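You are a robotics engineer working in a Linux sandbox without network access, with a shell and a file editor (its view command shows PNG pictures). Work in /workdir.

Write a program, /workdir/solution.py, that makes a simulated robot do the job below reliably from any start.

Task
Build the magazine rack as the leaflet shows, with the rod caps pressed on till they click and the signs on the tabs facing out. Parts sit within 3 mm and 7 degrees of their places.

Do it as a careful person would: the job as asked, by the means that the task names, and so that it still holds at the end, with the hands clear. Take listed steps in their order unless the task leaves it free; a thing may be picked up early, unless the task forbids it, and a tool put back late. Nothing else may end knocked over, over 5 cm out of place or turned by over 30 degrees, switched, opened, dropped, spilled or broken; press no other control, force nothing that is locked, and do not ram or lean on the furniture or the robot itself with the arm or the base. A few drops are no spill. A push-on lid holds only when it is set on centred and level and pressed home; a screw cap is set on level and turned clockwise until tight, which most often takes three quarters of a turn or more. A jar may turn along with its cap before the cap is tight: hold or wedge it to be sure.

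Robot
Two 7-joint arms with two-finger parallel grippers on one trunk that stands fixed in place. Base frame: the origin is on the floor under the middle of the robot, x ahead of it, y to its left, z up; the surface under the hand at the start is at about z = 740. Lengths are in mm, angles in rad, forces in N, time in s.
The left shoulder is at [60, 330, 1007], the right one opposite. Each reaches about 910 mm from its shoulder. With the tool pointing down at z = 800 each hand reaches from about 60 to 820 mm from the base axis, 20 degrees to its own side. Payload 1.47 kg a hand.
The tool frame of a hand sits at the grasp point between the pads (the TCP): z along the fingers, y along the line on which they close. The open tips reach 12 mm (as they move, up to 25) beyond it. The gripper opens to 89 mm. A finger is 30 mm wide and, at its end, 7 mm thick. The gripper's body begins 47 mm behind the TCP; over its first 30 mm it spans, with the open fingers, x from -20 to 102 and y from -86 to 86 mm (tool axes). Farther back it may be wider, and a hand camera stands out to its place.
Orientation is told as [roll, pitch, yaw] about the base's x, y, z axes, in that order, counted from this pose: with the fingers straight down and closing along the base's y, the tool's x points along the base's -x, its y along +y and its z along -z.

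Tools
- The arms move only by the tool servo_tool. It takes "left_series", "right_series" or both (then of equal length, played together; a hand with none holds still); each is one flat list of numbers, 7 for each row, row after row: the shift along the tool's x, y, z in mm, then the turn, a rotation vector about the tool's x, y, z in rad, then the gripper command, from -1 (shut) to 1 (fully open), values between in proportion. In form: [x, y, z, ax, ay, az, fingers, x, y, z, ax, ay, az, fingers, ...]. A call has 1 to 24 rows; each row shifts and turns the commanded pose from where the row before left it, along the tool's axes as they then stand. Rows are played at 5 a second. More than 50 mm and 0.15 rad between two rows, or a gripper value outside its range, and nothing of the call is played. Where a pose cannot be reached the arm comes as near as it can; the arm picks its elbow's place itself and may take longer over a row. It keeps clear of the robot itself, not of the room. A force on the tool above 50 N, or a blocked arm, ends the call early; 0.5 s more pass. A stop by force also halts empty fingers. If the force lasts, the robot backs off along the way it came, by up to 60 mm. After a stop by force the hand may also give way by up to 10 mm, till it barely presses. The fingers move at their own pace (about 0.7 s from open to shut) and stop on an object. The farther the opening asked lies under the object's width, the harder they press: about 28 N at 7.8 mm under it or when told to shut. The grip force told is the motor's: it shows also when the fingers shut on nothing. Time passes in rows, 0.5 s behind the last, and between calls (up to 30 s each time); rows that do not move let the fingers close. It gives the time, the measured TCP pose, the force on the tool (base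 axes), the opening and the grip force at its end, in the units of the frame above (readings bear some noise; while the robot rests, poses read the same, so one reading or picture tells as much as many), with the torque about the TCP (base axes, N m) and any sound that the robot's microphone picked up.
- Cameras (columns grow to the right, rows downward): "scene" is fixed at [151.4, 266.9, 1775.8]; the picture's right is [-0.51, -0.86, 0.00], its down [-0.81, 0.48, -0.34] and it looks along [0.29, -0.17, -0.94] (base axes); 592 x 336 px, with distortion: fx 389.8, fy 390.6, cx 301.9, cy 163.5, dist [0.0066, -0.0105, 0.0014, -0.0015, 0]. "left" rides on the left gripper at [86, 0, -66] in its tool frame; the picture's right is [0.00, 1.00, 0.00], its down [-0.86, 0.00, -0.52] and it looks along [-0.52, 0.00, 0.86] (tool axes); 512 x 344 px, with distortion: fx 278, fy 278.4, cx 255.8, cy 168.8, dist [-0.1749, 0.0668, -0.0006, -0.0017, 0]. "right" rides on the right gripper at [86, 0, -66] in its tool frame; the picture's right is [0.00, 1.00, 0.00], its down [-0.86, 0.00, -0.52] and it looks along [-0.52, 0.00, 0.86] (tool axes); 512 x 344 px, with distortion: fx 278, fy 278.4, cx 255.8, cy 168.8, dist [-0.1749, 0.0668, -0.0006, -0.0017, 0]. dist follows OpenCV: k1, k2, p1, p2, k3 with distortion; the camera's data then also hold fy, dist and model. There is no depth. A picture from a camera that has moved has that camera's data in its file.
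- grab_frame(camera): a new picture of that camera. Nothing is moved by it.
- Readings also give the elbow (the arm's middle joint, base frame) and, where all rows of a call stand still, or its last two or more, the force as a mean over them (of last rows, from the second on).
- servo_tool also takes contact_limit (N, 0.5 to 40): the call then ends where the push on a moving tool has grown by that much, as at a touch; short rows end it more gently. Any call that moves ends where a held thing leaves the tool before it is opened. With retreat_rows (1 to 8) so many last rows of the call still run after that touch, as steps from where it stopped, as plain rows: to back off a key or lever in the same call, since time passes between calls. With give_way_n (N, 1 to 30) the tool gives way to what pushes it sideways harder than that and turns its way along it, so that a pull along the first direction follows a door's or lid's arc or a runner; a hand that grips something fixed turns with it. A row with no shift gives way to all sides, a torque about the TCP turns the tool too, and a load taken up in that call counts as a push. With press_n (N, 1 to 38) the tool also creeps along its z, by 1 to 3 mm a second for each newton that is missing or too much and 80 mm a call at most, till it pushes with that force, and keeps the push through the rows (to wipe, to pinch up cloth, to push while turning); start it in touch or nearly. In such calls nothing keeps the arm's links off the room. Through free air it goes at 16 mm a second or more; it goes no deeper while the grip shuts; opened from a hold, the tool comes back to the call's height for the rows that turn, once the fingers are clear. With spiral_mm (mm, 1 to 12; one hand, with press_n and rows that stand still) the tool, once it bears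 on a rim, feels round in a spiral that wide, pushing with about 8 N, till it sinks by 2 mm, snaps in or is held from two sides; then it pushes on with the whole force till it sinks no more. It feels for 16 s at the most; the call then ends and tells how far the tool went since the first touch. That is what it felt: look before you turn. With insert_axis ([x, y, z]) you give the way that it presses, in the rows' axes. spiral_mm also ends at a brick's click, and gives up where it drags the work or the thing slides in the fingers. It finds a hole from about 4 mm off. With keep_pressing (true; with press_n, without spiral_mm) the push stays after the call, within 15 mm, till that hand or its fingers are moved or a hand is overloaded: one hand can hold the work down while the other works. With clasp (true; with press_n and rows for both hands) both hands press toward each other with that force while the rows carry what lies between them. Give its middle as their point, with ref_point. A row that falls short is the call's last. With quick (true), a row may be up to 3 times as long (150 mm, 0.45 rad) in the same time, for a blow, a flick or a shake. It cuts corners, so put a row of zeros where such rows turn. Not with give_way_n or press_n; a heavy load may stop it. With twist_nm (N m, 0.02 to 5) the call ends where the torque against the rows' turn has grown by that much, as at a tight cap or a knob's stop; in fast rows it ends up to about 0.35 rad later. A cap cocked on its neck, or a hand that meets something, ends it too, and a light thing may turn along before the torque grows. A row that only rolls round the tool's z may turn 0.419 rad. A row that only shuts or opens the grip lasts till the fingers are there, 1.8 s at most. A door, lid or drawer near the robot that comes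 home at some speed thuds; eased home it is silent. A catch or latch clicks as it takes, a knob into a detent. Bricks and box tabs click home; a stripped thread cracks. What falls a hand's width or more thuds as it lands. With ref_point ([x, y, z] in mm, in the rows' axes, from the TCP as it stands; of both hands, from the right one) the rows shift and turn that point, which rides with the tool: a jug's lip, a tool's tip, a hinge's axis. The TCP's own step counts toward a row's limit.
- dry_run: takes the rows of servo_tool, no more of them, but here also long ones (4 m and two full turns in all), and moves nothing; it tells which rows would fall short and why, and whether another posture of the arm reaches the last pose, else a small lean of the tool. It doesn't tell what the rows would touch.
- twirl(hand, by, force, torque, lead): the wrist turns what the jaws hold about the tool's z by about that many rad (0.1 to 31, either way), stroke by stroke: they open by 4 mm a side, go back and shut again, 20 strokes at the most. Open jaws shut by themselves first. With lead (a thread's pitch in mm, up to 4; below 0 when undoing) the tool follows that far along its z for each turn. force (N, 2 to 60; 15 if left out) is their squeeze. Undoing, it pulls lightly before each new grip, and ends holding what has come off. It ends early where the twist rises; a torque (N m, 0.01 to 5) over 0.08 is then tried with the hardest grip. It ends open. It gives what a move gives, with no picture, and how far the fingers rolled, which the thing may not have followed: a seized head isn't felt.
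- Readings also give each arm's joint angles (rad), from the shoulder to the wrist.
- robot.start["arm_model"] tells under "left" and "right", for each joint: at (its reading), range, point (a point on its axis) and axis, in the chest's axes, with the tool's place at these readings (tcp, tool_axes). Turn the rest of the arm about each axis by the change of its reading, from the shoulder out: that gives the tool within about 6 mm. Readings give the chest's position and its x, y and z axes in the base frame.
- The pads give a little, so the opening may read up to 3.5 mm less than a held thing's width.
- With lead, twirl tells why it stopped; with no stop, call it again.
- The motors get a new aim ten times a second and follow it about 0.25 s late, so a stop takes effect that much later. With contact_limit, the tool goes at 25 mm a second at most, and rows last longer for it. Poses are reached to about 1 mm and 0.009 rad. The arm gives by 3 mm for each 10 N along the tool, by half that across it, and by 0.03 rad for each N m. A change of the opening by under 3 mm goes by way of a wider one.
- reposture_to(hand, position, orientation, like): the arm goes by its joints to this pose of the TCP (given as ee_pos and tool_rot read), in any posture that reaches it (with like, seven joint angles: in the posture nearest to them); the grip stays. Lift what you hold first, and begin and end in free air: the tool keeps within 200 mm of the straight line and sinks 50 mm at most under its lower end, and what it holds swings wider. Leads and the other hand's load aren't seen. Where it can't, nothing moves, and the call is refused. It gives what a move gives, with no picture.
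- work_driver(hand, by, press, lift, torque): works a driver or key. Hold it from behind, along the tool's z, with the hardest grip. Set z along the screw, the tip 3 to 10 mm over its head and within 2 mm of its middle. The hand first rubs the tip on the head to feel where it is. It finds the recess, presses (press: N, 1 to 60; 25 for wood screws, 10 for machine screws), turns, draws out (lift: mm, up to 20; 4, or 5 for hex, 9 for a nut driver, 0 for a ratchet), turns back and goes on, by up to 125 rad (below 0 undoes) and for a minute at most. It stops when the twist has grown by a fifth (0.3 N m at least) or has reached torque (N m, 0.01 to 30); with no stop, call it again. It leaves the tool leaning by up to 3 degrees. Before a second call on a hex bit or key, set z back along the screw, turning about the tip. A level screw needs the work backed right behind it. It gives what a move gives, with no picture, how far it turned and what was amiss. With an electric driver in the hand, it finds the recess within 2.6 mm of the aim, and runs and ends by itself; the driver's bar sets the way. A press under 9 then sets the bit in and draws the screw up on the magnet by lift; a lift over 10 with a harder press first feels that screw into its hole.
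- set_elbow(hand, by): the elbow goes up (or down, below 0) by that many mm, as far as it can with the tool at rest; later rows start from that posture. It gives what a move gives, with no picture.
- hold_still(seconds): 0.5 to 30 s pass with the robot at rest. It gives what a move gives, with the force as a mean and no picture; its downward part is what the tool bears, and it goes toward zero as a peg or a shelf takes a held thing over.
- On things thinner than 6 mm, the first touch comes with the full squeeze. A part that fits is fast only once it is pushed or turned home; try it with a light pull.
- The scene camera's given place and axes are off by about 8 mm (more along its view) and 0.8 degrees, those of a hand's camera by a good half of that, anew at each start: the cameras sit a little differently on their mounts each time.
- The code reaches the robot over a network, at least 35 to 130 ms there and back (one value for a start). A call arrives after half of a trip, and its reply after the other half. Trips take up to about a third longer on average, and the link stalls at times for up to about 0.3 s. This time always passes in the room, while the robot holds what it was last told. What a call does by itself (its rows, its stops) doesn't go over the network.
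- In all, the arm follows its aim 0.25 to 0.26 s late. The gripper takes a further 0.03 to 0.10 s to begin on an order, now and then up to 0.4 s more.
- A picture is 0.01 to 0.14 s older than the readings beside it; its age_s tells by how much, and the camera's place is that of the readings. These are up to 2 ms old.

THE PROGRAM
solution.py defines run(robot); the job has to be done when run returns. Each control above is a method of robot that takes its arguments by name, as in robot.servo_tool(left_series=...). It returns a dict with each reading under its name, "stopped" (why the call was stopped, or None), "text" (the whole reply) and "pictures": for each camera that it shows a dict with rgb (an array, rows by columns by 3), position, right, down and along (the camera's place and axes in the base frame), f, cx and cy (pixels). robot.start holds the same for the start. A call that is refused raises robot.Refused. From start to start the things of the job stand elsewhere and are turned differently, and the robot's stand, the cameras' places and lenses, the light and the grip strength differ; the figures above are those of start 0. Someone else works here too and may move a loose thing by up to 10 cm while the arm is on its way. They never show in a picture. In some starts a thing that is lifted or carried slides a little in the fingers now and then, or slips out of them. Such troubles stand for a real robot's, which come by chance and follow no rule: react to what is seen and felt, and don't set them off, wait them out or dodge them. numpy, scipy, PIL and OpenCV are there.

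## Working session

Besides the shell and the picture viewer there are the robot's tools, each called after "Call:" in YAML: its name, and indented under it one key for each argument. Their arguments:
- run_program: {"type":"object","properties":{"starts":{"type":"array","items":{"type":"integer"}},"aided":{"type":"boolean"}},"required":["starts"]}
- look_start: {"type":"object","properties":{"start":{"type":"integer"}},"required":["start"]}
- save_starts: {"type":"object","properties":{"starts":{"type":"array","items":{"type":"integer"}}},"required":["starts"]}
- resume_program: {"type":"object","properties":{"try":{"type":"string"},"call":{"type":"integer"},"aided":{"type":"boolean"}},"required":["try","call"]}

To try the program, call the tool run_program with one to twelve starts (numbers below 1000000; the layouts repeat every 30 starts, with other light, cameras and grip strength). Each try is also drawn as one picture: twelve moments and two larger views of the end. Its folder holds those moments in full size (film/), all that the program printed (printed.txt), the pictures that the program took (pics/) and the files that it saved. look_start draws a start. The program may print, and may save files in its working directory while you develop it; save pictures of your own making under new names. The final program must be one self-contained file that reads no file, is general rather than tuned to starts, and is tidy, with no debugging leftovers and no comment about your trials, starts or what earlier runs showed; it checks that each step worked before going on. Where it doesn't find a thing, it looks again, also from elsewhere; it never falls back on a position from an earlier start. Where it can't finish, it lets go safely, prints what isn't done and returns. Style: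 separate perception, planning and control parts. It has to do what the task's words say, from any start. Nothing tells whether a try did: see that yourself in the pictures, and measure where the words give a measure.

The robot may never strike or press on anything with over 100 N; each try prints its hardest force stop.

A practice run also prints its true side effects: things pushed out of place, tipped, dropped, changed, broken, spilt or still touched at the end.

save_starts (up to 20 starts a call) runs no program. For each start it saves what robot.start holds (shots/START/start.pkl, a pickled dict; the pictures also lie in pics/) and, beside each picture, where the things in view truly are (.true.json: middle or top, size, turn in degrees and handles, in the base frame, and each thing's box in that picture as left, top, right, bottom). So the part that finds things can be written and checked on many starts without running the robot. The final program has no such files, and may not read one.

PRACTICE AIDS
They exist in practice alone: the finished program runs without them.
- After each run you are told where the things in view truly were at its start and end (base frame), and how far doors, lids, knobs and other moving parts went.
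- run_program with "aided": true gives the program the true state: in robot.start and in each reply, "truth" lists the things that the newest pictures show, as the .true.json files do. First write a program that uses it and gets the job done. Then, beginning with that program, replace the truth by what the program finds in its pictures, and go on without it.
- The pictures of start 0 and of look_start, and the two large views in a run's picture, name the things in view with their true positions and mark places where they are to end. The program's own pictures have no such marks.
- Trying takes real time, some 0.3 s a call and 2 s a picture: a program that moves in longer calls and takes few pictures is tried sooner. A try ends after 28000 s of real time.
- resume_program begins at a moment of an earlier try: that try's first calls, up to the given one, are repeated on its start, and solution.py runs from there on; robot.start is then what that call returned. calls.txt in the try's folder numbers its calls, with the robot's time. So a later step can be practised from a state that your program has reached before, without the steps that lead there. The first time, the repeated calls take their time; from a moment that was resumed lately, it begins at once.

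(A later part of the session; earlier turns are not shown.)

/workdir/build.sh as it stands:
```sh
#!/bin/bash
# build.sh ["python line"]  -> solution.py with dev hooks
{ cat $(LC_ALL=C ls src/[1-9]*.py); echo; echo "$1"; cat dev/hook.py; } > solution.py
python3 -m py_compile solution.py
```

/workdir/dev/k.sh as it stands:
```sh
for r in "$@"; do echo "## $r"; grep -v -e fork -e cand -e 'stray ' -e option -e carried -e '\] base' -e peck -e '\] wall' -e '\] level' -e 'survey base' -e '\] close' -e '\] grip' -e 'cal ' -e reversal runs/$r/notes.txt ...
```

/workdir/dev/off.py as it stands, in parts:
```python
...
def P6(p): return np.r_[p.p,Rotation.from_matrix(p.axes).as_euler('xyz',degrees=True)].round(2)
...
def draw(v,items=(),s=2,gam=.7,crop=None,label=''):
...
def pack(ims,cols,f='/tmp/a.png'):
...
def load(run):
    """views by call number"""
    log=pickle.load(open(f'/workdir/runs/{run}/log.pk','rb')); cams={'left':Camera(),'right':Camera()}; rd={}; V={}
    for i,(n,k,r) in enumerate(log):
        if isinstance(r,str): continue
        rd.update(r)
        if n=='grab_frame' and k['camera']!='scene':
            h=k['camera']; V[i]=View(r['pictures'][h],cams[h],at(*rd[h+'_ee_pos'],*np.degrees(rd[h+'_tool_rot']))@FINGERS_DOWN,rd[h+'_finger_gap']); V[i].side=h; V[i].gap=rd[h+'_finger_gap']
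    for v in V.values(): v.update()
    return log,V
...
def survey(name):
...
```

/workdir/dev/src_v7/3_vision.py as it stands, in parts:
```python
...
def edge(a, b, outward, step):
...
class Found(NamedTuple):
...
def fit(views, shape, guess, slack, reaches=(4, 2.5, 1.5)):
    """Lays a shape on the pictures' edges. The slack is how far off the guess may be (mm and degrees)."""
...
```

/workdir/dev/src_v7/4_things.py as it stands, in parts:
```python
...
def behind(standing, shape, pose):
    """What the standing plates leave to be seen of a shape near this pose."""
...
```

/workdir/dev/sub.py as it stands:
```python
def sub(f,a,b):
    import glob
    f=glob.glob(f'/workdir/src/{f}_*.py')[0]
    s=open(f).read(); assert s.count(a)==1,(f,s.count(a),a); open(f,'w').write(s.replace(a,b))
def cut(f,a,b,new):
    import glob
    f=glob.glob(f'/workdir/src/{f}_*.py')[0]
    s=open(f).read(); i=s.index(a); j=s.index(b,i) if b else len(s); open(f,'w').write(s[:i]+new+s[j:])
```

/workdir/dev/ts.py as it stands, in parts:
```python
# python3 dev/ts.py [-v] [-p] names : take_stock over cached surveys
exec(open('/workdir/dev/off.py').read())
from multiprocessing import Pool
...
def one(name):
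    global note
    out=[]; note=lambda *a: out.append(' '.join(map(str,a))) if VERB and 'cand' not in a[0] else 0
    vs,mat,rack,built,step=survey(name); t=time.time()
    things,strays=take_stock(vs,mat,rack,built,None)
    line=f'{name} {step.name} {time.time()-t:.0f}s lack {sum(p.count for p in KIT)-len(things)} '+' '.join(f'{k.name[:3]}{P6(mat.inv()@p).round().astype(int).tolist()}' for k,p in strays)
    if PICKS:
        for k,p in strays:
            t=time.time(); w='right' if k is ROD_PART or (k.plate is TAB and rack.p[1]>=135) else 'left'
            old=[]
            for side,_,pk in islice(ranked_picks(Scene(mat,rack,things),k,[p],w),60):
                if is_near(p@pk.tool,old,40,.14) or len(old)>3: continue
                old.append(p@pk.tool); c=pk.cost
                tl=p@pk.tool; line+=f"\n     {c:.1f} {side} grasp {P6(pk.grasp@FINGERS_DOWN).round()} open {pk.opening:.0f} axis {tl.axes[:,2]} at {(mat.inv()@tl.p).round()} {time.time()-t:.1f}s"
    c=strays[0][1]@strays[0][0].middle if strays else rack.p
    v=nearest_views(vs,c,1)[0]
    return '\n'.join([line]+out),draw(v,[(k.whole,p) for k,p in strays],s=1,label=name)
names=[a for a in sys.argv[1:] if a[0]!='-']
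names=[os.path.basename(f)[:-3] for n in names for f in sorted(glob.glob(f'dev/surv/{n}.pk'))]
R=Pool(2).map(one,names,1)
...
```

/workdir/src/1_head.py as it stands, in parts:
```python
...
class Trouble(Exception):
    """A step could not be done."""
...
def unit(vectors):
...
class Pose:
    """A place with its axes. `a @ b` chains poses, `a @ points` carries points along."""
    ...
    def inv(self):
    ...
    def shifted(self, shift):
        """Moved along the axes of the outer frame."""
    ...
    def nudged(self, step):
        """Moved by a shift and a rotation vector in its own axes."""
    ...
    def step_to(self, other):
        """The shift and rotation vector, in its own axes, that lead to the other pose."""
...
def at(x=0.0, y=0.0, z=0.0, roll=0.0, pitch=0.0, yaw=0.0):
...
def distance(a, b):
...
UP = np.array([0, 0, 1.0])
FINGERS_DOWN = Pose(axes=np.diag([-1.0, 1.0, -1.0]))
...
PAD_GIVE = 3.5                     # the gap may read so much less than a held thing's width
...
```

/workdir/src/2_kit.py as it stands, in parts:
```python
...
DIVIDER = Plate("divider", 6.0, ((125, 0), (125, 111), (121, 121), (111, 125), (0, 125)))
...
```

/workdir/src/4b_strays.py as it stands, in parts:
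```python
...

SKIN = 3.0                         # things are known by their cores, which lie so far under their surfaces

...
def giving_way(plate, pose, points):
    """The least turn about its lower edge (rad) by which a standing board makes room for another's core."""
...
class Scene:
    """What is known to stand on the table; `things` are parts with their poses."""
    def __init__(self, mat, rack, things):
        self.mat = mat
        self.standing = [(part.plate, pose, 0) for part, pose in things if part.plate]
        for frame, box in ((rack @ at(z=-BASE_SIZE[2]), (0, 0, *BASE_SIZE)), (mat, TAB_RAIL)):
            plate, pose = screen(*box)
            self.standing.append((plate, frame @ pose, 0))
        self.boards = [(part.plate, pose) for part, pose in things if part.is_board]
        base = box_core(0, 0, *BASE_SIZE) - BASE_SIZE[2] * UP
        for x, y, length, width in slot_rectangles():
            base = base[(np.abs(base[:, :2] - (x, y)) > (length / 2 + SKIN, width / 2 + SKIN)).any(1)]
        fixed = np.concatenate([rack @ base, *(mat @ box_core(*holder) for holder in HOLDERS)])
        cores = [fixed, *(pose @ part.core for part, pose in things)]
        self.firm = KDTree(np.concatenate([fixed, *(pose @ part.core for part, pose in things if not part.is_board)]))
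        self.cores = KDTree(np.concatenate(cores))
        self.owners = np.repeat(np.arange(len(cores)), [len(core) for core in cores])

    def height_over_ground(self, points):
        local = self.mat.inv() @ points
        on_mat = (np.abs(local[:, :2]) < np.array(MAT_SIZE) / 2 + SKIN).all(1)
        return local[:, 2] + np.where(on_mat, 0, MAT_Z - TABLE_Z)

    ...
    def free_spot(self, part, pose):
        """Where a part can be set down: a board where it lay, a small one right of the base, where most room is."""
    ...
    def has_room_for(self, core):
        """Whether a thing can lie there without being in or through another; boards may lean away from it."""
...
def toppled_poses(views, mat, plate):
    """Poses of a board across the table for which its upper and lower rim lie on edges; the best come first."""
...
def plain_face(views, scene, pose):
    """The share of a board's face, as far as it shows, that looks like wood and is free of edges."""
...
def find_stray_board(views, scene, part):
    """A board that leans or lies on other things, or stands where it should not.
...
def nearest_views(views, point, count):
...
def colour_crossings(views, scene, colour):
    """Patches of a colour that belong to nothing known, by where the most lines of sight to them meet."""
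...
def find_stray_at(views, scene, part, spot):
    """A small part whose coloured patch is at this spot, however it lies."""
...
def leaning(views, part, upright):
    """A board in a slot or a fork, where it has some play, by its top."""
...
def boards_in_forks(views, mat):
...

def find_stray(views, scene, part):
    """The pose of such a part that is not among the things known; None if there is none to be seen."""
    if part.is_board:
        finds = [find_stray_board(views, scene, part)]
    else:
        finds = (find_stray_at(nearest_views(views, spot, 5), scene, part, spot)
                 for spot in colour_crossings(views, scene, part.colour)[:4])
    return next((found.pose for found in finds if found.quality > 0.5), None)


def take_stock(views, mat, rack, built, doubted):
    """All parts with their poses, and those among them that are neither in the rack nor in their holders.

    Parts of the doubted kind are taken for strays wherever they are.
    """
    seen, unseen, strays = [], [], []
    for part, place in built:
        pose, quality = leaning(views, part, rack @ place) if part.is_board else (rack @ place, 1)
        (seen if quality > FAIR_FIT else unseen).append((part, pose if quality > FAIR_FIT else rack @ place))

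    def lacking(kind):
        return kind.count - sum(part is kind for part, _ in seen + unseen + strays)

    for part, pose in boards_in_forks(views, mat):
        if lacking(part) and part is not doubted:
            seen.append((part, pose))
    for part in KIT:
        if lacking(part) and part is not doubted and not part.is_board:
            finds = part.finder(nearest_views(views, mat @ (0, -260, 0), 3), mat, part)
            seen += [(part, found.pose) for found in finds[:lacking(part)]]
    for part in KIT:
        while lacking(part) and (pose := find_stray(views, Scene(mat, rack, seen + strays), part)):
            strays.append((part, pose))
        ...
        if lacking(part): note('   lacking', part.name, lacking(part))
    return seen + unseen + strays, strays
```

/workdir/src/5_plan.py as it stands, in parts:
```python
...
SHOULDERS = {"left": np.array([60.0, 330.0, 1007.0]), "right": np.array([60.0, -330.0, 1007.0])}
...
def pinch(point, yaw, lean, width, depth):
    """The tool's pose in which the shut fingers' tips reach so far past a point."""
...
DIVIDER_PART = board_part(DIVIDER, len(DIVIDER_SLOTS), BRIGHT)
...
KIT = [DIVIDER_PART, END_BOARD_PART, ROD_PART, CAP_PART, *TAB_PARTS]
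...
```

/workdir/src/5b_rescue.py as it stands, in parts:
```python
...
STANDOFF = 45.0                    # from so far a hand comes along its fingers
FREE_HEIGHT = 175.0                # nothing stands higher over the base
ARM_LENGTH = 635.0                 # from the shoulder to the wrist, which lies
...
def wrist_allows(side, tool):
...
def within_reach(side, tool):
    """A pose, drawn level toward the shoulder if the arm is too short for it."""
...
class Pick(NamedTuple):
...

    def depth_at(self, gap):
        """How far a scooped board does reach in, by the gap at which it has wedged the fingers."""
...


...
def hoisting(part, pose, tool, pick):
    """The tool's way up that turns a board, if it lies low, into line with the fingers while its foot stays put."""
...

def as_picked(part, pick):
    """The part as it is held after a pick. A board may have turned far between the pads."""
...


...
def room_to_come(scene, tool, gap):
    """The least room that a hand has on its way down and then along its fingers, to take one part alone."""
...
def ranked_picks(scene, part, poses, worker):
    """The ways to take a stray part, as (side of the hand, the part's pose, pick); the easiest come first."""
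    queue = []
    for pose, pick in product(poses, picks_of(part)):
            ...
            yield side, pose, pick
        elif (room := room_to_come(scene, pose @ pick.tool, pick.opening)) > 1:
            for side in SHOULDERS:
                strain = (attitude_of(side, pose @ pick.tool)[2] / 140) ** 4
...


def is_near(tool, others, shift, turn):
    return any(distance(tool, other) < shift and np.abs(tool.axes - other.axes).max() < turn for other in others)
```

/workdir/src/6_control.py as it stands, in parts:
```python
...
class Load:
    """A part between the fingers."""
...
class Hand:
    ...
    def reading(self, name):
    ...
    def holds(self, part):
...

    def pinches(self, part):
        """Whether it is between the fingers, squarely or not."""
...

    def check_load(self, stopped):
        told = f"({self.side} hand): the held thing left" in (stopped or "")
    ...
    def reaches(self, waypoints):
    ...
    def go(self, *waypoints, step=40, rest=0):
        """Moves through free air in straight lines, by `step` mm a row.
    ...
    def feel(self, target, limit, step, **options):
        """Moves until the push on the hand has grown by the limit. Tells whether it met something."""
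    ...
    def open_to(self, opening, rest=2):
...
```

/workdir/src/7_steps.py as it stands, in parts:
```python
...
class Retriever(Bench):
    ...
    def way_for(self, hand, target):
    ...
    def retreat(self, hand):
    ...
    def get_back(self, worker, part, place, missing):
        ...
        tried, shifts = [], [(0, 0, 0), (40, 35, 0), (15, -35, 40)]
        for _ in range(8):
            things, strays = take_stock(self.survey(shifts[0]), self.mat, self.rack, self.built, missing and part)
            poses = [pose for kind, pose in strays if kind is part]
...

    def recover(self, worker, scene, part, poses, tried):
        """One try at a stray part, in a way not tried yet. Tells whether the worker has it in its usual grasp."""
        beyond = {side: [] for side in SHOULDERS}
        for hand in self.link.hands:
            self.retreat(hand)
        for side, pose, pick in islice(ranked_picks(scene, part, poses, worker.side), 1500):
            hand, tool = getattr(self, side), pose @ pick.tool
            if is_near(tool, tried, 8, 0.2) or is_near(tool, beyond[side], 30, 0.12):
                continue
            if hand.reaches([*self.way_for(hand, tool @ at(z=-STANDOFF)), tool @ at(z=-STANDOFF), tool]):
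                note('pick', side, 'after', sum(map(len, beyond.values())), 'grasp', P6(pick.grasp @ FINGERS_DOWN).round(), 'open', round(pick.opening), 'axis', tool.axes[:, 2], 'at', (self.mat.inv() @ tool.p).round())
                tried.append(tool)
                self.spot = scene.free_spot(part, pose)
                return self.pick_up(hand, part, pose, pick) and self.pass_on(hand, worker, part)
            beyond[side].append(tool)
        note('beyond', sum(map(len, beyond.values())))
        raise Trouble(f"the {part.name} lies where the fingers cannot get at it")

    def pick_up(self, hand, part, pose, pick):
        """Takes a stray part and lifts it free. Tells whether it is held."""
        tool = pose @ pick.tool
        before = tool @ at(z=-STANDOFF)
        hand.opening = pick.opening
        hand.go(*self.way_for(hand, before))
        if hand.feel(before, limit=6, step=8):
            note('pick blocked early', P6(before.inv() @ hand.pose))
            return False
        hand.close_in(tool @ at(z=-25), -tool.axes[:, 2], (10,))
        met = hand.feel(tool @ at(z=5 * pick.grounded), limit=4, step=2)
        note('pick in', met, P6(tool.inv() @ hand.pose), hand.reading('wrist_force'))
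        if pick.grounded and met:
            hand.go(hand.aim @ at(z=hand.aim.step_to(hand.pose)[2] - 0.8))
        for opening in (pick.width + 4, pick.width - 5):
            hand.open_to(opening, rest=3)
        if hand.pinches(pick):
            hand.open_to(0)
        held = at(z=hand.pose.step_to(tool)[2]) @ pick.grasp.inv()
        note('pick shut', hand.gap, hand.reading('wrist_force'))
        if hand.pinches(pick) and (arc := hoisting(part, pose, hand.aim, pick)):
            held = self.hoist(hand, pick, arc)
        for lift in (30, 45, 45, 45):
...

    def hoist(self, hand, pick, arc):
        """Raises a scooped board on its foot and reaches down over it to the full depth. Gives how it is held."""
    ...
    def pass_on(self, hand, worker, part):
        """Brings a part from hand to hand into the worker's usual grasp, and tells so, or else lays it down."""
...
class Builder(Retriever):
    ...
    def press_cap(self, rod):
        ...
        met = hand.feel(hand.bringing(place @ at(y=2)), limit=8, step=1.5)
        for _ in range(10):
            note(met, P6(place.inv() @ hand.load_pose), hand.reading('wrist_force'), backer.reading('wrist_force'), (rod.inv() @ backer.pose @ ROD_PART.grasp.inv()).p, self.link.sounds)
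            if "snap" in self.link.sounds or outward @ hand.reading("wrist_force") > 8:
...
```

```bash
cd /workdir; cp -r src dev/src_v8; cat > /tmp/e.py <<'E'
exec(open('dev/sub.py').read())
# scene
sub('4b','''        self.mat = mat
        self.standing =''','''        self.mat, self.rack, self.things = mat, rack, things
        self.standing =''')
sub('4b','''    def height_over_ground(self, points):''','''    def changed(self, old, new=None):
        """The scene with the thing at one pose moved to another, or else taken away."""
        things = [(part, new if pose is old else pose) for part, pose in self.things]
        return Scene(self.mat, self.rack, [(part, pose) for part, pose in things if pose])

    def height_over_ground(self, points):''')
cut('4b','def find_stray(views, scene, part):','def take_stock','''def find_stray(views, scene, part):
    """Such a part that is not among the things known."""
    if part.is_board:
        return find_stray_board(views, scene, part)
    finds = (find_stray_at(nearest_views(views, spot, 5), scene, part, spot)
             for spot in colour_crossings(views, scene, part.colour)[:4])
    return next((found for found in finds if found.quality > STRAY_FIT), Found(None, 0))


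''')
sub('4b','''SKIN = 3.0 ''','''STRAY_FIT = 0.5
SKIN = 3.0 ''')
cut('4b','''    for part in KIT:
        while lacking(part) and''','''    return seen + unseen + strays, strays''','''    for alike in (KIT[:2], *([part] for part in KIT[2:])):
        while wanted := list(filter(lacking, alike)):
            scene = Scene(mat, rack, seen + strays)
            part, (pose, quality) = max(((part, find_stray(views, scene, part)) for part in wanted),
                                        key=lambda find: find[1].quality)
            if quality < STRAY_FIT:
                note('   lacking', [(part.name, lacking(part)) for part in wanted])
                break
            strays.append((part, pose))
            seen = [(kind, place.nudged((0, 0, 0, giving_way(kind.plate, place, pose @ part.core), 0, 0))
                     if kind.is_board and part.is_board else place) for kind, place in seen]
''')
# picks
sub('5b','''    def depth_at(self, gap):''','''    def admits(self, gap):
        """Whether fingers that have shut to this gap can have the part, and nothing else, between them."""
        wedged = (self.width + (self.depth + 8) * np.sin(self.scoop)) / np.cos(self.scoop)
        return self.width - PAD_GIVE < gap < min(wedged + 4, self.opening - 2)

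    def depth_at(self, gap):''')
sub('5b','''def as_picked(part, pick):''','''def swings_free(scene, part, pose, pick):
    """Whether a scooped board can turn into line with the fingers without meeting another."""
    tool = pose @ pick.tool
    core = [tool, *hoisting(part, pose, tool, pick)][-1] @ pick.grasp.inv() @ part.core[::7]
    return all(abs(giving_way(plate, place, core)) < 0.06 for plate, place in scene.boards if place is not pose)


def as_picked(part, pick):''')
sub('5b','''        elif (room := room_to_come(scene, pose @ pick.tool, pick.opening)) > 1:
            for side in SHOULDERS:''','''            continue
        room = room_to_come(scene, pose @ pick.tool, pick.opening)
        if room > 1 and (not pick.scoop or swings_free(scene, part, pose, pick)):
            for side in SHOULDERS:''')
sub('5b','''def is_near(tool, others''','''def shove_starts(pose, spots, way):
    """Poses of the shut fingers, pointing down, before the spots of a board's edge."""
    heading = np.degrees(np.arctan2(way[1], way[0]))
    depth = 1.2 if abs(pose.axes[2, 1]) > 0.9 else 8
    return [pinch(pose @ spot - (SHOVE_RUN_UP + 8) * way + aside * np.cross(way, UP), heading + turn, 0, 0, depth)
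            for spot, aside, turn in product(spots, (0, -10, 10), (90, -90))]


def shoves(scene, part, pose):
    """The ways to push a board along by an edge, as (its shift, the tool's free ways); the shortest come first."""
    plate, others = part.plate, scene.changed(pose)
    edges = [((-side, 0, 0), [(side * plate.length / 2, 0, z) for z in (65, 45, 85, 105)]) for side in (1, -1)]
    edges += [(UP, [(0, 0, 0)]), (-UP, [(0, 0, plate.height)])]
    for length, (inward, spots) in product((40, 60, 85), edges):
        way = unit(pose.axes @ inward * (1, 1, 0))
        shift, run = length * way, (length + SHOVE_RUN_UP) * way
        if abs(pose.axes[2] @ inward) < 0.3 and others.has_room_for(pose.shifted(shift) @ part.core[::7]):
            yield shift, [(start, start.shifted(run)) for start in shove_starts(pose, spots, way)
                          if room_to_come(scene, start @ at(z=2), 0) > 1 and
                          all(room_to_come(others, start.shifted(share * run), 0) > 1 for share in (0.3, 0.6, 1))]


def is_near(tool, others''')
sub('5b','''FREE_HEIGHT = 175.0 ''','''SHOVE_RUN_UP = 9.0                 # the fingers come down so far before an edge that they are to push
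FREE_HEIGHT = 175.0 ''')
cut('7','    def recover(self, worker','    def hoist(self','''    def recover(self, worker, scene, part, poses, tried):
        """One try at a stray part, in a way not tried yet. Tells whether the worker has it in its usual grasp."""
        for hand in self.link.hands:
            self.retreat(hand)
        if choice := self.choose_pick(worker, scene, part, poses, tried):
            hand, pose, pick = choice
            note('pick', hand.side, 'grasp', P6(pick.grasp @ FINGERS_DOWN).round(), 'open', round(pick.opening), 'scoop', round(np.degrees(pick.scoop)), 'axis', (pose @ pick.tool).axes[:, 2], 'at', (self.mat.inv() @ pose @ pick.tool.p).round())
            tried.append(pose @ pick.tool)
            self.spot = scene.free_spot(part, pose)
            return self.pick_up(hand, part, pose, pick) and self.pass_on(hand, worker, part)
        if choice := part.is_board and self.choose_shove(worker, scene, part, poses, tried):
            hand, start, end = choice
            note('shove', hand.side, P6(self.mat.inv() @ start @ FINGERS_DOWN).round(), (end.p - start.p).round())
            tried.append(start)
            self.shove(hand, start, end)
            return False
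        raise Trouble(f"the {part.name} lies where the fingers cannot get at it")

    def gets_to(self, hand, *tools):
        before = tools[0] @ at(z=-STANDOFF)
        return wrist_allows(hand.side, before) and hand.reaches([*self.way_for(hand, before), before, *tools])

    def choose_pick(self, worker, scene, part, poses, tried):
        """The easiest pick within reach, as (hand, the part's pose, pick)."""
        beyond = {side: [] for side in SHOULDERS}
        for side, pose, pick in islice(ranked_picks(scene, part, poses, worker.side), 1500):
            tool = pose @ pick.tool
            if not (is_near(tool, tried, 8, 0.2) or is_near(tool, beyond[side], 30, 0.12)):
                if self.gets_to(getattr(self, side), tool):
                    return getattr(self, side), pose, pick
                beyond[side].append(tool)
        note('beyond', sum(map(len, beyond.values())))
        return None

    def choose_shove(self, worker, scene, part, poses, tried):
        """A push after which a board can be picked, as (hand, the tool's start and end)."""
        for pose in poses:
            for shift, ways in shoves(scene, part, pose):
                choice = next(((hand, start, end) for (start, end), hand in product(ways, self.link.hands)
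                               if not is_near(start, tried, 8, 0.2) and self.gets_to(hand, start, end)), None)
                moved = pose.shifted(shift)
                if choice and self.choose_pick(worker, scene.changed(pose, moved), part, [moved], []):
                    return choice
        return None

    def approach(self, hand, tool):
        """Comes down and then along the fingers, nearly to a pose. Tells whether nothing was in the way."""
        hand.go(*self.way_for(hand, tool @ at(z=-STANDOFF)))
        for back in (STANDOFF, 35, 25):
            if hand.feel(tool @ at(z=-back), limit=6, step=8):
                note('approach blocked', P6(tool.inv() @ hand.pose))
                return False
            hand.go(hand.aim)
        return True

    def shove(self, hand, start, end):
        hand.opening = 0
        if self.approach(hand, start):
            if hand.feel(start, limit=3, step=2):
                hand.go(hand.aim @ at(z=hand.aim.step_to(hand.pose)[2] - 1))
            way = end.p - start.p
            met = hand.feel(hand.aim.shifted(way), limit=4, step=2.5)
            note('shoved', met, P6(end.inv() @ hand.pose), hand.reading('wrist_force'))
            hand.go(hand.aim.shifted(-5 * unit(way)))
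        hand.feel(hand.aim @ at(z=-STANDOFF), limit=10, step=5)

    def pick_up(self, hand, part, pose, pick):
        """Takes a stray part and lifts it free. Tells whether it is held."""
        tool = pose @ pick.tool
        hand.opening = pick.opening
        if self.approach(hand, tool) and self.shut_on(hand, tool, pick):
            held = at(z=hand.pose.step_to(tool)[2]) @ pick.grasp.inv()
            if arc := hoisting(part, pose, hand.aim, pick):
                held = self.hoist(hand, pick, arc)
            for lift in (30, 45, 45, 45):
                if pick.admits(hand.gap) and (lift == 30 or not hand.holds(pick)):
                    stopped = hand.feel(within_reach(hand.side, hand.aim.shifted(lift * UP)), limit=15, step=5)
                    note('pick lifted', round(lift), stopped, hand.gap, hand.reading('wrist_force'), hand.reading('torque'))
            if hand.holds(pick):
                hand.load = Load(as_picked(part, pick), held)
                return True
            if pick.admits(hand.gap):
                hand.feel(tool, limit=5, step=5)
        hand.open_to(pick.opening)
        hand.feel(hand.aim @ at(z=-STANDOFF), limit=10, step=5)
        return False

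    def shut_on(self, hand, tool, pick):
        """Feels the last of the way to a stray part and grips it, lightly at first. Tells whether it is there."""
        met = hand.feel(tool @ at(z=5 * pick.grounded), limit=4, step=2)
        note('pick in', met, P6(tool.inv() @ hand.pose), hand.reading('wrist_force'))
        if distance(hand.pose, tool) > 12:
            return False
        if pick.grounded and met:
            hand.go(hand.aim @ at(z=hand.aim.step_to(hand.pose)[2] - 0.8))
        for opening in (pick.width + 4, pick.width - 5):
            hand.open_to(opening, rest=3)
        if pick.admits(hand.gap):
            hand.open_to(0)
        note('pick shut', hand.gap, hand.reading('wrist_force'))
        return pick.admits(hand.gap)

''')
sub('7','''        for _ in range(8):
            things, strays''','''        for _ in range(10):
            things, strays''')
cut('6','    def pinches(self, part):','    def check_load','')
E
python3 /tmp/e.py; grep -n pinches src/*; cat > dev/tp.py <<'E'
# python3 dev/tp.py names : picks and shoves with a model of the reach; stock is cached
exec(open('/workdir/dev/off.py').read())
from multiprocessing import Pool
def one(name):
    global note
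    note=lambda *a:0
    vs,mat,rack,built,step=survey(name); f=f'/workdir/dev/surv/{name}.stock'
    if not os.path.exists(f):
        things,strays=take_stock(vs,mat,rack,built,None); pickle.dump(([(k.name,p.p,p.axes) for k,p in things],len(strays)),open(f,'wb'))
    T,n=pickle.load(open(f,'rb')); K={k.name:k for k in KIT}; things=[(K[k],Pose(p,a)) for k,p,a in T]; strays=things[len(things)-n:]
    scene=Scene(mat,rack,things); line=name
    def picks(scene,k,p,most):
        t=time.time(); old=[]; out=''
        for side,_,pk in islice(ranked_picks(scene,k,[p],'left'),400):
            tl=p@pk.tool
            if is_near(tl,old,40,.2) or distance(within_reach(side,tl),tl)>0: continue
            old.append(tl); out+=f"\n     {pk.cost:.1f} {side} grasp {P6(pk.grasp@FINGERS_DOWN).round()} open {pk.opening:.0f} sc {np.degrees(pk.scoop):.0f} axis {tl.axes[:,2]}"
            if len(old)==most: break
        return out+f' {time.time()-t:.0f}s'
    for k,p in strays:
        line+=f' {k.name[:3]}{P6(mat.inv()@p).round().astype(int).tolist()}'+picks(scene,k,p,2)
        if '-s' in sys.argv:
            for shift,ways in islice(shoves(scene,k,p),4):
                line+=f'\n   shove {shift.round()} {len(ways)} {P6(mat.inv()@ways[0][0]@FINGERS_DOWN).round() if ways else ""}'
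                if ways: m=p.shifted(shift); line+=picks(scene.changed(p,m),k,m,1)
    return line
names=[os.path.basename(f)[:-3] for n in sys.argv[1:] if n[0]!='-' for f in sorted(glob.glob(f'dev/surv/{n}.pk'))]
for t in Pool(2).map(one,names,1): print(t)
E
time python3 dev/tp.py -s 036_start43_83 035_start4_192 031_start0_50 032_start0_160
```

```text
036_start43_83 div[2, 259, 15, 25, 0, 0]
     2.9 right grasp [-131.    0.   32.    0.  -40.    0.] open 22 sc 0 axis [ 0.64  0.32 -0.7 ]
     2.3 right grasp [-133.    0.   29.   -0.   65.  180.] open 22 sc 0 axis [ 0.91  0.18 -0.38] 10s
   shove [-40.  -0.  -0.] 5 [144. 242.  91.   0.   0. -90.]
     1.6 left grasp [-112.    0.  130.    0.    0.  180.] open 22 sc 0 axis [-0.    0.42 -0.91] 5s
   shove [40.  0.  0.] 5 [-140.  242.   91.    0.    0.  -90.]
     1.6 left grasp [112.   0. 130.   0.   0. 180.] open 22 sc 0 axis [-0.    0.42 -0.91] 5s
   shove [-60.  -0.  -0.] 3 [144. 234. 109.   0.   0. -90.]
     1.6 left grasp [-112.    0.  130.    0.    0.  180.] open 22 sc 0 axis [-0.    0.42 -0.91] 5s
   shove [60.  0.  0.] 3 [-140.  234.  109.    0.    0.  -90.]
     1.6 left grasp [112.   0. 130.   0.   0. 180.] open 22 sc 0 axis [-0.    0.42 -0.91] 4s
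035_start4_192 div[5, 228, 2, -40, 0, 0]
     2.2 right grasp [-133.    0.   69.   -0.   65.  180.] open 22 sc 0 axis [ 0.91 -0.27 -0.33]
     4.0 left grasp [-137.    0.   79.    0.   40.  180.] open 22 sc 0 axis [ 0.64 -0.49 -0.59] 13s
   shove [-40.  -0.   0.] 0 
   shove [40.  0. -0.] 0 
   shove [-60.  -0.   0.] 0 
   shove [60.  0. -0.] 0 
031_start0_50 div[12, 38, 21, -81, 0, 0]
     3.6 right grasp [-130.    0.   85. -180.   90.    0.] open 40 sc 38 axis [ 0.79  0.1  -0.61]
     4.7 right grasp [-139.    0.   92.   -0.   65.  180.] open 33 sc 25 axis [ 0.82 -0.31 -0.48] 17s
   shove [-40.  -0.   0.] 10 [154. 102.  55.   0.   0.  90.]
     3.6 right grasp [-130.    0.   85. -180.   90.    0.] open 40 sc 38 axis [ 0.79  0.1  -0.61] 11s
   shove [40.  0. -0.] 10 [-130.  102.   56.    0.    0.   90.]
     3.6 left grasp [-130.    0.   85.    0.  -90.    0.] open 40 sc 38 axis [ 0.79  0.1  -0.61] 15s
   shove [  0. -40.  -0.] 0 
   shove [-60.  -0.   0.] 10 [154. 102.  55.   0.   0.  90.]
     3.6 right grasp [-130.    0.   65. -180.   90.    0.] open 40 sc 38 axis [ 0.79  0.1  -0.61] 17s
032_start0_160 div[12, -1, 20, -22, 0, 0]
     4.1 right grasp [-137.    0.   39.    0.   40.  180.] open 22 sc 0 axis [ 0.64 -0.29 -0.71]
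     4.1 right grasp [-137.    0.   39.    0.  -40.    0.] open 22 sc 0 axis [ 0.64 -0.29 -0.71] 28s
   shove [-40.   0.  -0.] 7 [154.  13.  97.  -0.   0. -90.]
     1.6 left grasp [-112.    0.  130.    0.    0.  180.] open 22 sc 0 axis [ 0.   -0.37 -0.93] 12s
   shove [40. -0.  0.] 7 [-130.   13.   97.    0.   -0.   90.]
     1.6 left grasp [112.   0. 130.   0.   0. 180.] open 22 sc 0 axis [ 0.   -0.37 -0.93] 7s
   shove [-60.   0.  -0.] 7 [154.  13.  97.  -0.   0. -90.]
     1.6 left grasp [-112.    0.  130.    0.    0.  180.] open 22 sc 0 axis [ 0.   -0.37 -0.93] 10s
   shove [60. -0.  0.] 7 [-130.   13.   97.    0.   -0.   90.]
     2.2 left grasp [112.   0. 130.   0.   0. 180.] open 26 sc 12 axis [ 0.   -0.17 -0.98] 6s/workdir/dev/tp.py:21: UserWarning: Gimbal lock detected. Setting third angle to zero since it is not possible to uniquely determine all angles.
  line+=f' {k.name[:3]}{P6(mat.inv()@p).round().astype(int).tolist()}'+picks(scene,k,p,2)
/workdir/dev/tp.py:25: UserWarning: Gimbal lock detected. Setting third angle to zero since it is not possible to uniquely determine all angles.
  if ways: m=p.shifted(shift); line+=picks(scene.changed(p,m),k,m,1)

real	2m39.625s
user	4m42.207s
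sys	0m2.321s
```

```bash
cd /workdir; cat > /tmp/e.py <<'E'
exec(open('dev/sub.py').read())
cut('5b','def shove_starts(','def shoves(','''def shove_starts(pose, spots, way):
    """Poses of the shut fingers before the spots of a board's edge; with a lean, their tips lead."""
    heading = np.degrees(np.arctan2(way[1], way[0]))
    depth = 1.2 if abs(pose.axes[2, 1]) > 0.9 else 8
    return [at(*(pose @ spot), yaw=heading) @ at(-SHOVE_RUN_UP - 8, aside, pitch=-lean) @ pinch((0, 0, 0), turn, 0, 0, depth)
            for lean, spot, aside, turn in product((0, 25), spots, (0, -10, 10), (90, -90))]


''')
E
python3 /tmp/e.py; python3 -W ignore dev/tp.py -s 035_start4_192 | cut -c1-150; ./build.sh "import warnings; warnings.filterwarnings('ignore','Gimbal'); FROM=('036_start43',42,'divider 1',1); ONLY=('base','divider 1')"; echo ok
```

```text
035_start4_192 div[5, 228, 2, -40, 0, 0]
     2.2 right grasp [-133.    0.   69.   -0.   65.  180.] open 22 sc 0 axis [ 0.91 -0.27 -0.33]
     4.0 left grasp [-137.    0.   79.    0.   40.  180.] open 22 sc 0 axis [ 0.64 -0.49 -0.59] 13s
   shove [-40.  -0.   0.] 5 [155. 282.  83.  25.  -0.  90.]
     1.6 left grasp [-112.    0.  130.    0.    0.  180.] open 22 sc 0 axis [-0.   -0.64 -0.77] 4s
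   shove [40.  0. -0.] 5 [-144.  282.   83.  -25.   -0.   90.]
     1.6 left grasp [112.   0. 130.   0.   0. 180.] open 22 sc 0 axis [-0.   -0.64 -0.77] 3s
   shove [-60.  -0.   0.] 4 [155. 272.  83. -25.   0. -90.]
     1.6 left grasp [-112.    0.  130.    0.    0.  180.] open 22 sc 0 axis [-0.   -0.64 -0.77] 5s
   shove [60.  0. -0.] 1 [-144.  285.   98.  -25.   -0.   90.]
     1.3 left grasp [ 80.   0. 130.   0.   0. 180.] open 22 sc 0 axis [-0.   -0.64 -0.77] 3s
ok
```

Call:
resume_program:
  try: "036_start43"
  call: 42

```text
start 43: the program ran to its end; ended at 1086 s after 682 calls; force stops 0; side effects: none; picture: runs/044_start43/film.png
truly, at the start (base frame, mm): end board middle [415.0, 467.0, 829.0], turned -90.0 degrees; divider middle [415.0, 515.0, 811.0], turned -90.0 degrees; divider middle [415.0, 419.0, 811.0], turned -90.0 degrees; divider middle [415.0, 323.0, 811.0], turned -90.0 degrees; end board middle [415.0, 371.0, 829.0], turned -90.0 degrees; tie rod middle [466.0, -105.0, 767.0], turned 0.0 degrees; tie rod middle [536.0, -105.0, 767.0], turned 0.0 degrees; season tab middle [305.0, -131.0, 769.0], turned -90.0 degrees; season tab middle [305.0, -5.0, 769.0], turned -90.0 degrees; season tab middle [305.0, -194.0, 769.0], turned -90.0 degrees; season tab middle [305.0, -68.0, 769.0], turned -90.0 degrees; rod cap middle [390.0, -59.0, 760.0], turned -90.0 degrees; rod cap middle [390.0, -139.0, 760.0], turned -90.0 degrees; rack base middle [415.0, 160.0, 759.0], turned -90.0 degrees; rack project board middle [415.0, 160.0, 754.0], turned -90.0 degrees; rack leaflet middle [732.0, 131.0, 873.0], turned -94.0 degrees
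truly, at the end (base frame, mm): end board middle [415.0, 467.0, 829.0], turned -90.0 degrees; divider middle [415.0, 515.0, 811.0], turned -90.0 degrees; divider middle [412.0, 395.0, 820.0], turned -90.0 degrees; divider middle [415.0, 323.0, 811.0], turned -90.0 degrees; end board middle [415.0, 367.0, 829.0], turned -90.0 degrees; tie rod middle [465.0, -105.0, 767.0], turned 0.0 degrees; tie rod middle [535.0, -105.0, 767.0], turned 0.0 degrees; season tab middle [305.0, -131.0, 769.0], turned -90.0 degrees; season tab middle [305.0, -5.0, 769.0], turned -90.0 degrees; season tab middle [305.0, -194.0, 769.0], turned -90.0 degrees; season tab middle [305.0, -68.0, 769.0], turned -90.0 degrees; rod cap middle [390.0, -59.0, 760.0], turned -90.0 degrees; rod cap middle [390.0, -139.0, 760.0], turned -90.0 degrees; rack leaflet middle [732.0, 131.0, 873.0], turned -94.0 degrees; rack base middle [415.0, 160.0, 759.0], turned -90.0 degrees; rack project board middle [415.0, 160.0, 754.0], turned -90.0 degrees
Looking again, since resumed.
Stopped at: divider 1, since the divider could not be got back.
Not done: divider 1
```

```bash
cd /workdir; dev/k.sh 044_start43 | head -60
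```

```text
## 044_start43
[42] ===== divider 1
[42] Looking again, since resumed
[83] strays [('divider', [1.59, 257.14, 20.4, 25.47, 0.12, 0.03])]
[105] beyond 21
[107] shove left [144. 239.  96.   0.  -0. -90.] [-49.  -0.   0.]
[116] shoved True [ 0.26 44.43 -0.24 -0.17  0.11 -0.06] [-0.9, 0.5, -0.6]
[156]    lacking [('divider', 1)]
[156] strays []
[193] strays [('divider', [1.07, 259.79, 14.68, 24.06, 0.11, 0.02])]
[213] beyond 19
[215] shove left [143. 225. 109.   0.  -0. -90.] [-49.  -0.   0.]
[224] shoved True [ 0.24 43.91 -1.5  -0.29 -0.11  0.33] [1.0, -0.5, -0.3]
[263] strays [('divider', [0.35, 259.73, 14.47, 24.0, 0.07, 0.0])]
[283] beyond 19
[285] shove left [142. 225. 109.  -0.   0.  90.] [-49.  -0.   0.]
[294] shoved True [  1.04 -44.49   0.01  -0.11  -0.11  -0.28] [0.9, 0.5, 0.2]
[332] strays [('divider', [-0.12, 259.92, 14.69, 24.11, -0.01, 0.03])]
[353] beyond 20
[355] shove left [142. 235. 109.   0.  -0. -90.] [-49.  -0.   0.]
[364] shoved True [-0.26 37.37 -0.65 -0.29 -0.29  0.06] [1.5, 0.0, 0.1]
[403] strays [('divider', [-0.58, 260.07, 14.92, 24.22, -0.01, 0.03])]
[424] beyond 20
[426] shove left [141. 235. 109.  -0.   0.  90.] [-49.  -0.   0.]
[435] shoved True [ -0.24 -37.63  -0.79   0.57   0.11  -0.08] [1.4, 0.3, 0.6]
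[473] strays [('divider', [-0.89, 259.65, 14.67, 24.03, 0.2, 0.04])]
[494] beyond 20
[496] shove left [141. 227. 127.   0.  -0. -90.] [-49.  -0.   0.]
[505] shoved True [ 1.14 36.88 -1.21 -0.29  0.11 -0.05] [0.4, 0.1, -0.5]
[543] strays [('divider', [-1.28, 259.95, 14.68, 24.07, -0.01, -0.03])]
[565] beyond 21
[567] shove left [141. 227. 128.  -0.   0.  90.] [-49.   0.   0.]
[576] shoved True [  0.82 -37.26  -1.18   0.4   -0.11  -0.03] [1.4, 0.2, 0.2]
[614] strays [('divider', [-1.66, 260.07, 14.95, 24.12, 0.1, 0.04])]
[636] beyond 21
[638] shove left [148. 234.  89. -25.  -0. -90.] [-49.  -0.   0.]
[647] shoved True [ -0.    37.98 -19.36  -0.19   0.19  -0.26] [0.1, 0.1, 0.7]
[686] strays [('divider', [-2.71, 259.9, 15.2, 24.16, 0.26, 0.05])]
[709] beyond 22
[711] shove left [147. 233.  89.  25.   0.  90.] [-49.  -0.   0.]
[720] shoved True [ -0.29 -38.33 -19.52   0.42  -0.07   0.16] [0.4, 0.3, -0.3]
[722] Stopped at: divider 1, since the divider could not be got back.
```

```bash
cd /workdir; awk '($1>=113 && $1<=118)||($1>=222 && $1<=225)' runs/044_start43/trace.txt | cut -c1-220; ./build.sh "import warnings; warnings.filterwarnings('ignore','Gimbal'); FROM=('044_start43',115,'divider 1',1)
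def EXTRA(b):
    h=b.left; h.opening=0
    for k in range(16):
        s=h.link.play({h:[h.aim.shifted((-1.5,0,0)),h.aim.shifted((-3,0,0))]})
        note(k,s,h.pose.p,h.reading('wrist_force'),h.reading('torque'))
        if abs(h.reading('wrist_force')[0])>12: break
    h.look()
    h.go(h.aim.shifted((5,0,0))); h.go(h.aim.shifted((0,0,100)))
"
```

```text
113 servo {'contact_limit': 6} t180.1 l n2 [558.5, 399.9, 869.6] [ -0.1   0.1 -89.9] F[-0.8, 0.4, -0.5] T[0.02, -0.02, -0.01] g0.3 e1281
114 servo  t181.0 l n1 [558.4, 400.0, 869.8] [ -0.1   0.1 -89.9] F[-0.1, -0.6, -0.2] T[-0.03, 0.01, 0.0] g0.3 e1281
115 servo {'contact_limit': 3} t184.2 l n13 [558.6, 400.2, 843.7] [ -0.2   0.1 -89.9] F[-0.6, -0.9, -0.1] T[0.0, -0.03, -0.02] g0.3 e1272
116 servo {'contact_limit': 4} t185.8 l n20 [554.0, 399.8, 844.9] [  0.2   0.1 -89.9] F[-0.9, 0.5, -0.6] T[-0.02, -0.01, -0.01] g0.3 e1276 stopped in row 5 (left hand): the force on the tool changed by as much as was ask
117 servo  t186.6 l n1 [559.1, 399.9, 844.7] [  0.2   0.1 -89.9] F[0.7, 0.1, 0.3] T[-0.02, 0.02, 0.0] g0.3 e1274
118 servo {'contact_limit': 10} t189.1 l n9 [558.2, 400.5, 889.0] [  0.2   0.1 -89.9] F[0.2, -0.2, -0.1] T[-0.01, 0.01, 0.04] g0.3 e1285
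222 servo  t335.6 l n1 [558.6, 386.1, 883.5] [  0.   -0.1 -90.3] F[-0.2, -0.7, -0.4] T[-0.01, -0.01, -0.01] g0.0 e1282
223 servo {'contact_limit': 3} t338.8 l n13 [558.0, 386.0, 857.9] [ -0.1  -0.1 -90.3] F[0.6, -0.3, 0.2] T[0.01, 0.01, -0.02] g0.0 e1276
224 servo {'contact_limit': 4} t340.4 l n20 [553.0, 385.7, 859.4] [  0.3  -0.1 -90.3] F[1.0, -0.5, -0.3] T[0.04, -0.01, -0.02] g0.0 e1281 stopped in row 5 (left hand): the force on the tool changed by as much as was aske
225 servo  t341.2 l n1 [557.9, 385.5, 859.2] [  0.2  -0.1 -90.3] F[-0.1, 0.9, 0.7] T[-0.02, -0.02, 0.01] g0.0 e1274
```

Call:
resume_program:
  try: "044_start43"
  call: 115

```text
start 43: the program ran to its end; ended at 203 s after 17 calls; force stops 0; side effects: none; picture: runs/045_start43/film.png
truly, at the start (base frame, mm): end board middle [415.0, 467.0, 829.0], turned -90.0 degrees; divider middle [415.0, 515.0, 811.0], turned -90.0 degrees; divider middle [415.0, 419.0, 811.0], turned -90.0 degrees; divider middle [415.0, 323.0, 811.0], turned -90.0 degrees; end board middle [415.0, 371.0, 829.0], turned -90.0 degrees; tie rod middle [466.0, -105.0, 767.0], turned 0.0 degrees; tie rod middle [536.0, -105.0, 767.0], turned 0.0 degrees; season tab middle [305.0, -131.0, 769.0], turned -90.0 degrees; season tab middle [305.0, -5.0, 769.0], turned -90.0 degrees; season tab middle [305.0, -194.0, 769.0], turned -90.0 degrees; season tab middle [305.0, -68.0, 769.0], turned -90.0 degrees; rod cap middle [390.0, -59.0, 760.0], turned -90.0 degrees; rod cap middle [390.0, -139.0, 760.0], turned -90.0 degrees; rack base middle [415.0, 160.0, 759.0], turned -90.0 degrees; rack project board middle [415.0, 160.0, 754.0], turned -90.0 degrees; rack leaflet middle [732.0, 131.0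, 873.0], turned -94.0 degrees
truly, at the end (base frame, mm): end board middle [415.0, 467.0, 829.0], turned -90.0 degrees; divider middle [414.0, 515.0, 811.0], turned -90.0 degrees; divider middle [394.0, 395.0, 820.0], turned -90.0 degrees; divider middle [415.0, 323.0, 811.0], turned -90.0 degrees; end board middle [415.0, 367.0, 829.0], turned -90.0 degrees; tie rod middle [465.0, -105.0, 767.0], turned 0.0 degrees; tie rod middle [535.0, -105.0, 767.0], turned 0.0 degrees; season tab middle [305.0, -131.0, 769.0], turned -90.0 degrees; season tab middle [305.0, -5.0, 769.0], turned -90.0 degrees; season tab middle [305.0, -194.0, 769.0], turned -90.0 degrees; season tab middle [305.0, -68.0, 769.0], turned -90.0 degrees; rod cap middle [390.0, -59.0, 760.0], turned -90.0 degrees; rod cap middle [390.0, -139.0, 760.0], turned -90.0 degrees; rack base middle [415.0, 160.0, 759.0], turned -90.0 degrees; rack project board middle [415.0, 160.0, 754.0], turned -90.0 degrees; rack leaflet middle [732.0, 131.0, 873.0], turned -94.0 degrees
The rack is built.
```

```bash
cd /workdir; cat runs/045_start43/notes.txt | cut -c1-150
```

```text
[115] ===== extra
[116] 0 None [555.4 399.5 844.4] [-0.4, 0.0, 0.0] [-0.01, 0.0, 0.0]
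[117] 1 None [554.4 399.2 845.3] [3.3, 0.4, -0.6] [0.0, -0.04, 0.03]
[118] 2 None [552.8 398.9 846.4] [4.4, 0.1, 0.9] [-0.03, -0.06, 0.03]
[119] 3 None [550.8 399.1 847.7] [6.4, 0.5, 1.0] [-0.03, -0.06, 0.03]
[120] 4 None [548.6 398.8 848.7] [6.5, -1.2, 2.1] [-0.03, -0.08, 0.09]
[121] 5 None [546.1 399.2 848.7] [7.7, -0.3, 2.4] [-0.01, -0.07, 0.03]
[122] 6 None [543.3 399.  848.7] [8.3, -0.2, 2.2] [-0.04, -0.06, 0.08]
[123] 7 None [540.8 398.9 849.2] [9.3, -1.6, 2.9] [-0.04, -0.11, 0.1]
[124] 8 None [538.4 398.9 850. ] [9.6, -0.3, 3.5] [-0.03, -0.11, 0.09]
[125] 9 None [535.6 398.9 850.2] [10.2, -1.3, 3.1] [-0.07, -0.13, 0.08]
[126] 10 None [532.8 398.6 850.4] [11.9, -1.2, 3.4] [-0.07, -0.13, 0.09]
[127] 11 None [530.6 398.8 850.8] [12.7, -2.0, 3.5] [-0.04, -0.12, 0.09]
```

```bash
cd /workdir; cat > /tmp/e.py <<'E'
exec(open('dev/sub.py').read())
cut('7','    def shove(self, hand','    def pick_up(self','''    def shove(self, hand, start, end):
        """Pushes in strokes, since the finger's friction on the edge presses a board down more and more."""
        hand.opening = 0
        if self.approach(hand, start):
            if hand.feel(start, limit=3, step=2):
                hand.go(hand.aim @ at(z=hand.aim.step_to(hand.pose)[2] - 1))
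            end, back = hand.aim.shifted(end.p - start.p), 5 * unit(start.p - end.p)
            for _ in range(8):
                met = hand.feel(end, limit=9, step=2.5)
                note('shoved', met, P6(end.inv() @ hand.pose), hand.reading('wrist_force'))
                hand.go(hand.aim.shifted(back))
                if not met:
                    break
        hand.feel(hand.aim @ at(z=-STANDOFF), limit=10, step=5)

''')
E
python3 /tmp/e.py; python3 dev/mksurv.py 044_start43 >/dev/null 2>&1; ls dev/surv | grep 044; python3 -W ignore dev/ts.py -v 044_start43_83 044_start43_156 | grep -v fork | awk '$1!="stray" || ($4>200 && $4<300) || ($3>200 && $3<300)'
```

```text
044_start43_156.pk
044_start43_193.pk
044_start43_263.pk
044_start43_332.pk
044_start43_403.pk
044_start43_473.pk
044_start43_543.pk
044_start43_614.pk
044_start43_686.pk
044_start43_83.pk
044_start43_83 divider 1 30s lack 0 div[1, 183, 1, 9, 0, 0]
   stray [  6. 264.  36.  30.  -4.   0.] 0.29 0.26 0.95 True
   stray [ -4. 237.  39.  16.   5.   1.] 0.31 0.25 1.0 True
   stray [  1. 246.  41.  21.   2.   0.] 0.33 0.39 0.96 True
044_start43_156 divider 1 29s lack 0 div[1, 259, 15, 25, 0, 0]
   stray [  6. 264.  33.  30.  -3.   0.] 0.27 0.25 0.96 True
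   stray [ -5. 236.  39.  16.   5.   1.] 0.31 0.24 0.99 True
   stray [ -5. 236.  39.  16.   5.   1.] 0.32 0.26 0.99 True
   stray [  1. 259.  15.  25.   0.   0.] 0.71 0.76 1.0 True
```

```bash
cd /workdir; cat > /tmp/d.py <<'E'
exec(open('dev/off.py').read())
vs,mat,rack,built,step=survey('044_start43_83')
_n=note; note=lambda *a:0
seen=[(p,leaning(vs,p,rack@pl).pose) for p,pl in built]+list(boards_in_forks(vs,mat))
note=_n
scene=Scene(mat,rack,seen); part=DIVIDER_PART
for k,pose in enumerate(islice(toppled_poses(vs,mat,DIVIDER),400)):
    m=mat.inv()@pose@part.middle
    if abs(m[1]-234)<12 and abs(m[2]-72)<20:
        core=pose@part.core[::7]
        print(k,P6(mat.inv()@pose),m,scene.has_room_for(core),plain_face(vs,scene,pose))
print(find_stray_board(vs,scene,part).quality)
true=mat@at(1.5,259.8,14.7,24)
near=nearest_views(vs,true@part.middle,7)
f=fit(near, behind(scene.standing, part.whole, true), true, (3, 3, 3, 3, 2, 2)); print(P6(mat.inv()@f.pose),f.quality)
pack([draw(v,[(behind(scene.standing,part.whole,true),true),(behind(scene.standing,part.whole,mat@at(1,183,1,9)),mat@at(1,183,1,9))],s=2,crop=30) for v in vs[:5]],5)
E
python3 -W ignore /tmp/d.py
```

```text
65 [  6.  296.   34.   62.    2.5   0. ] [  7.28 240.82  63.31] False 0.6059979317476732
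185 [  6. 282.  46.  60.  -5.  -9.] [ -5.16 228.97  77.13] False 0.7071428571428572
   stray [24. 83. 22. 90.  0.  0.] 0.36 0.2 0.78 True
   stray [24. 80. 17. 90.  0.  0.] 0.64 0.37 0.0 False
   stray [ 25. -45.  17. -90.   0.   0.] 0.68 0.42 0.0 False
   stray [  1. 183.   1.   9.   0.   0.] 0.83 0.22 1.0 True
   stray [  1. 184.   0.  10.   1.  -0.] 0.49 0.24 0.0 True
   stray [  6. -36.  18. -44.   0.   0.] 0.47 0.13 0.76 True
   stray [  0. -83.  24. -64.   0.   0.] 0.33 0.18 0.77 True
   stray [-19. -79.  17. -63.  -0.   0.] 0.41 0.11 0.76 False
   stray [ -6. -79.  20. -36.  -2.  -1.] 0.32 0.21 0.78 True
   stray [  6. 264.  36.  30.  -4.   0.] 0.29 0.26 0.95 True
   stray [ 23. -45.  17. -76.   0.   0.] 0.41 0.18 0.77 False
   stray [ 23. -45.  17. -76.   0.   0.] 0.41 0.18 0.77 False
   stray [ 16. -78.  18. -51.   0.   0.] 0.42 0.16 0.77 False
   stray [ -3. 332.  15.  10.  -1.   0.] 0.3 0.1 0.74 True
   stray [-12. -43.  19. -32.   0.   0.] 0.37 0.21 0.8 True
   stray [ 52. 185.  32.  -8.   4.   1.] 0.34 0.03 0.41 True
   stray [-43. 454.  45.  52.   0.  -0.] 0.25 0.04 0.82 True
   stray [ -3. 361.  48.  19.   0.  -0.] 0.31 0.12 0.7 True
   stray [ -4. 237.  39.  16.   5.   1.] 0.31 0.25 1.0 True
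   stray [-20.  42.  19.  38.   3.   2.] 0.25 0.21 0.77 True
   stray [ -0. 189.   3.  12.   0.   0.] 0.63 0.23 1.0 True
   stray [  1. 246.  41.  21.   2.   0.] 0.33 0.39 0.96 True
0.5257509157509158
[  1.79 259.97  14.67  24.09   0.01   0.07] 0.8796068796068796
```

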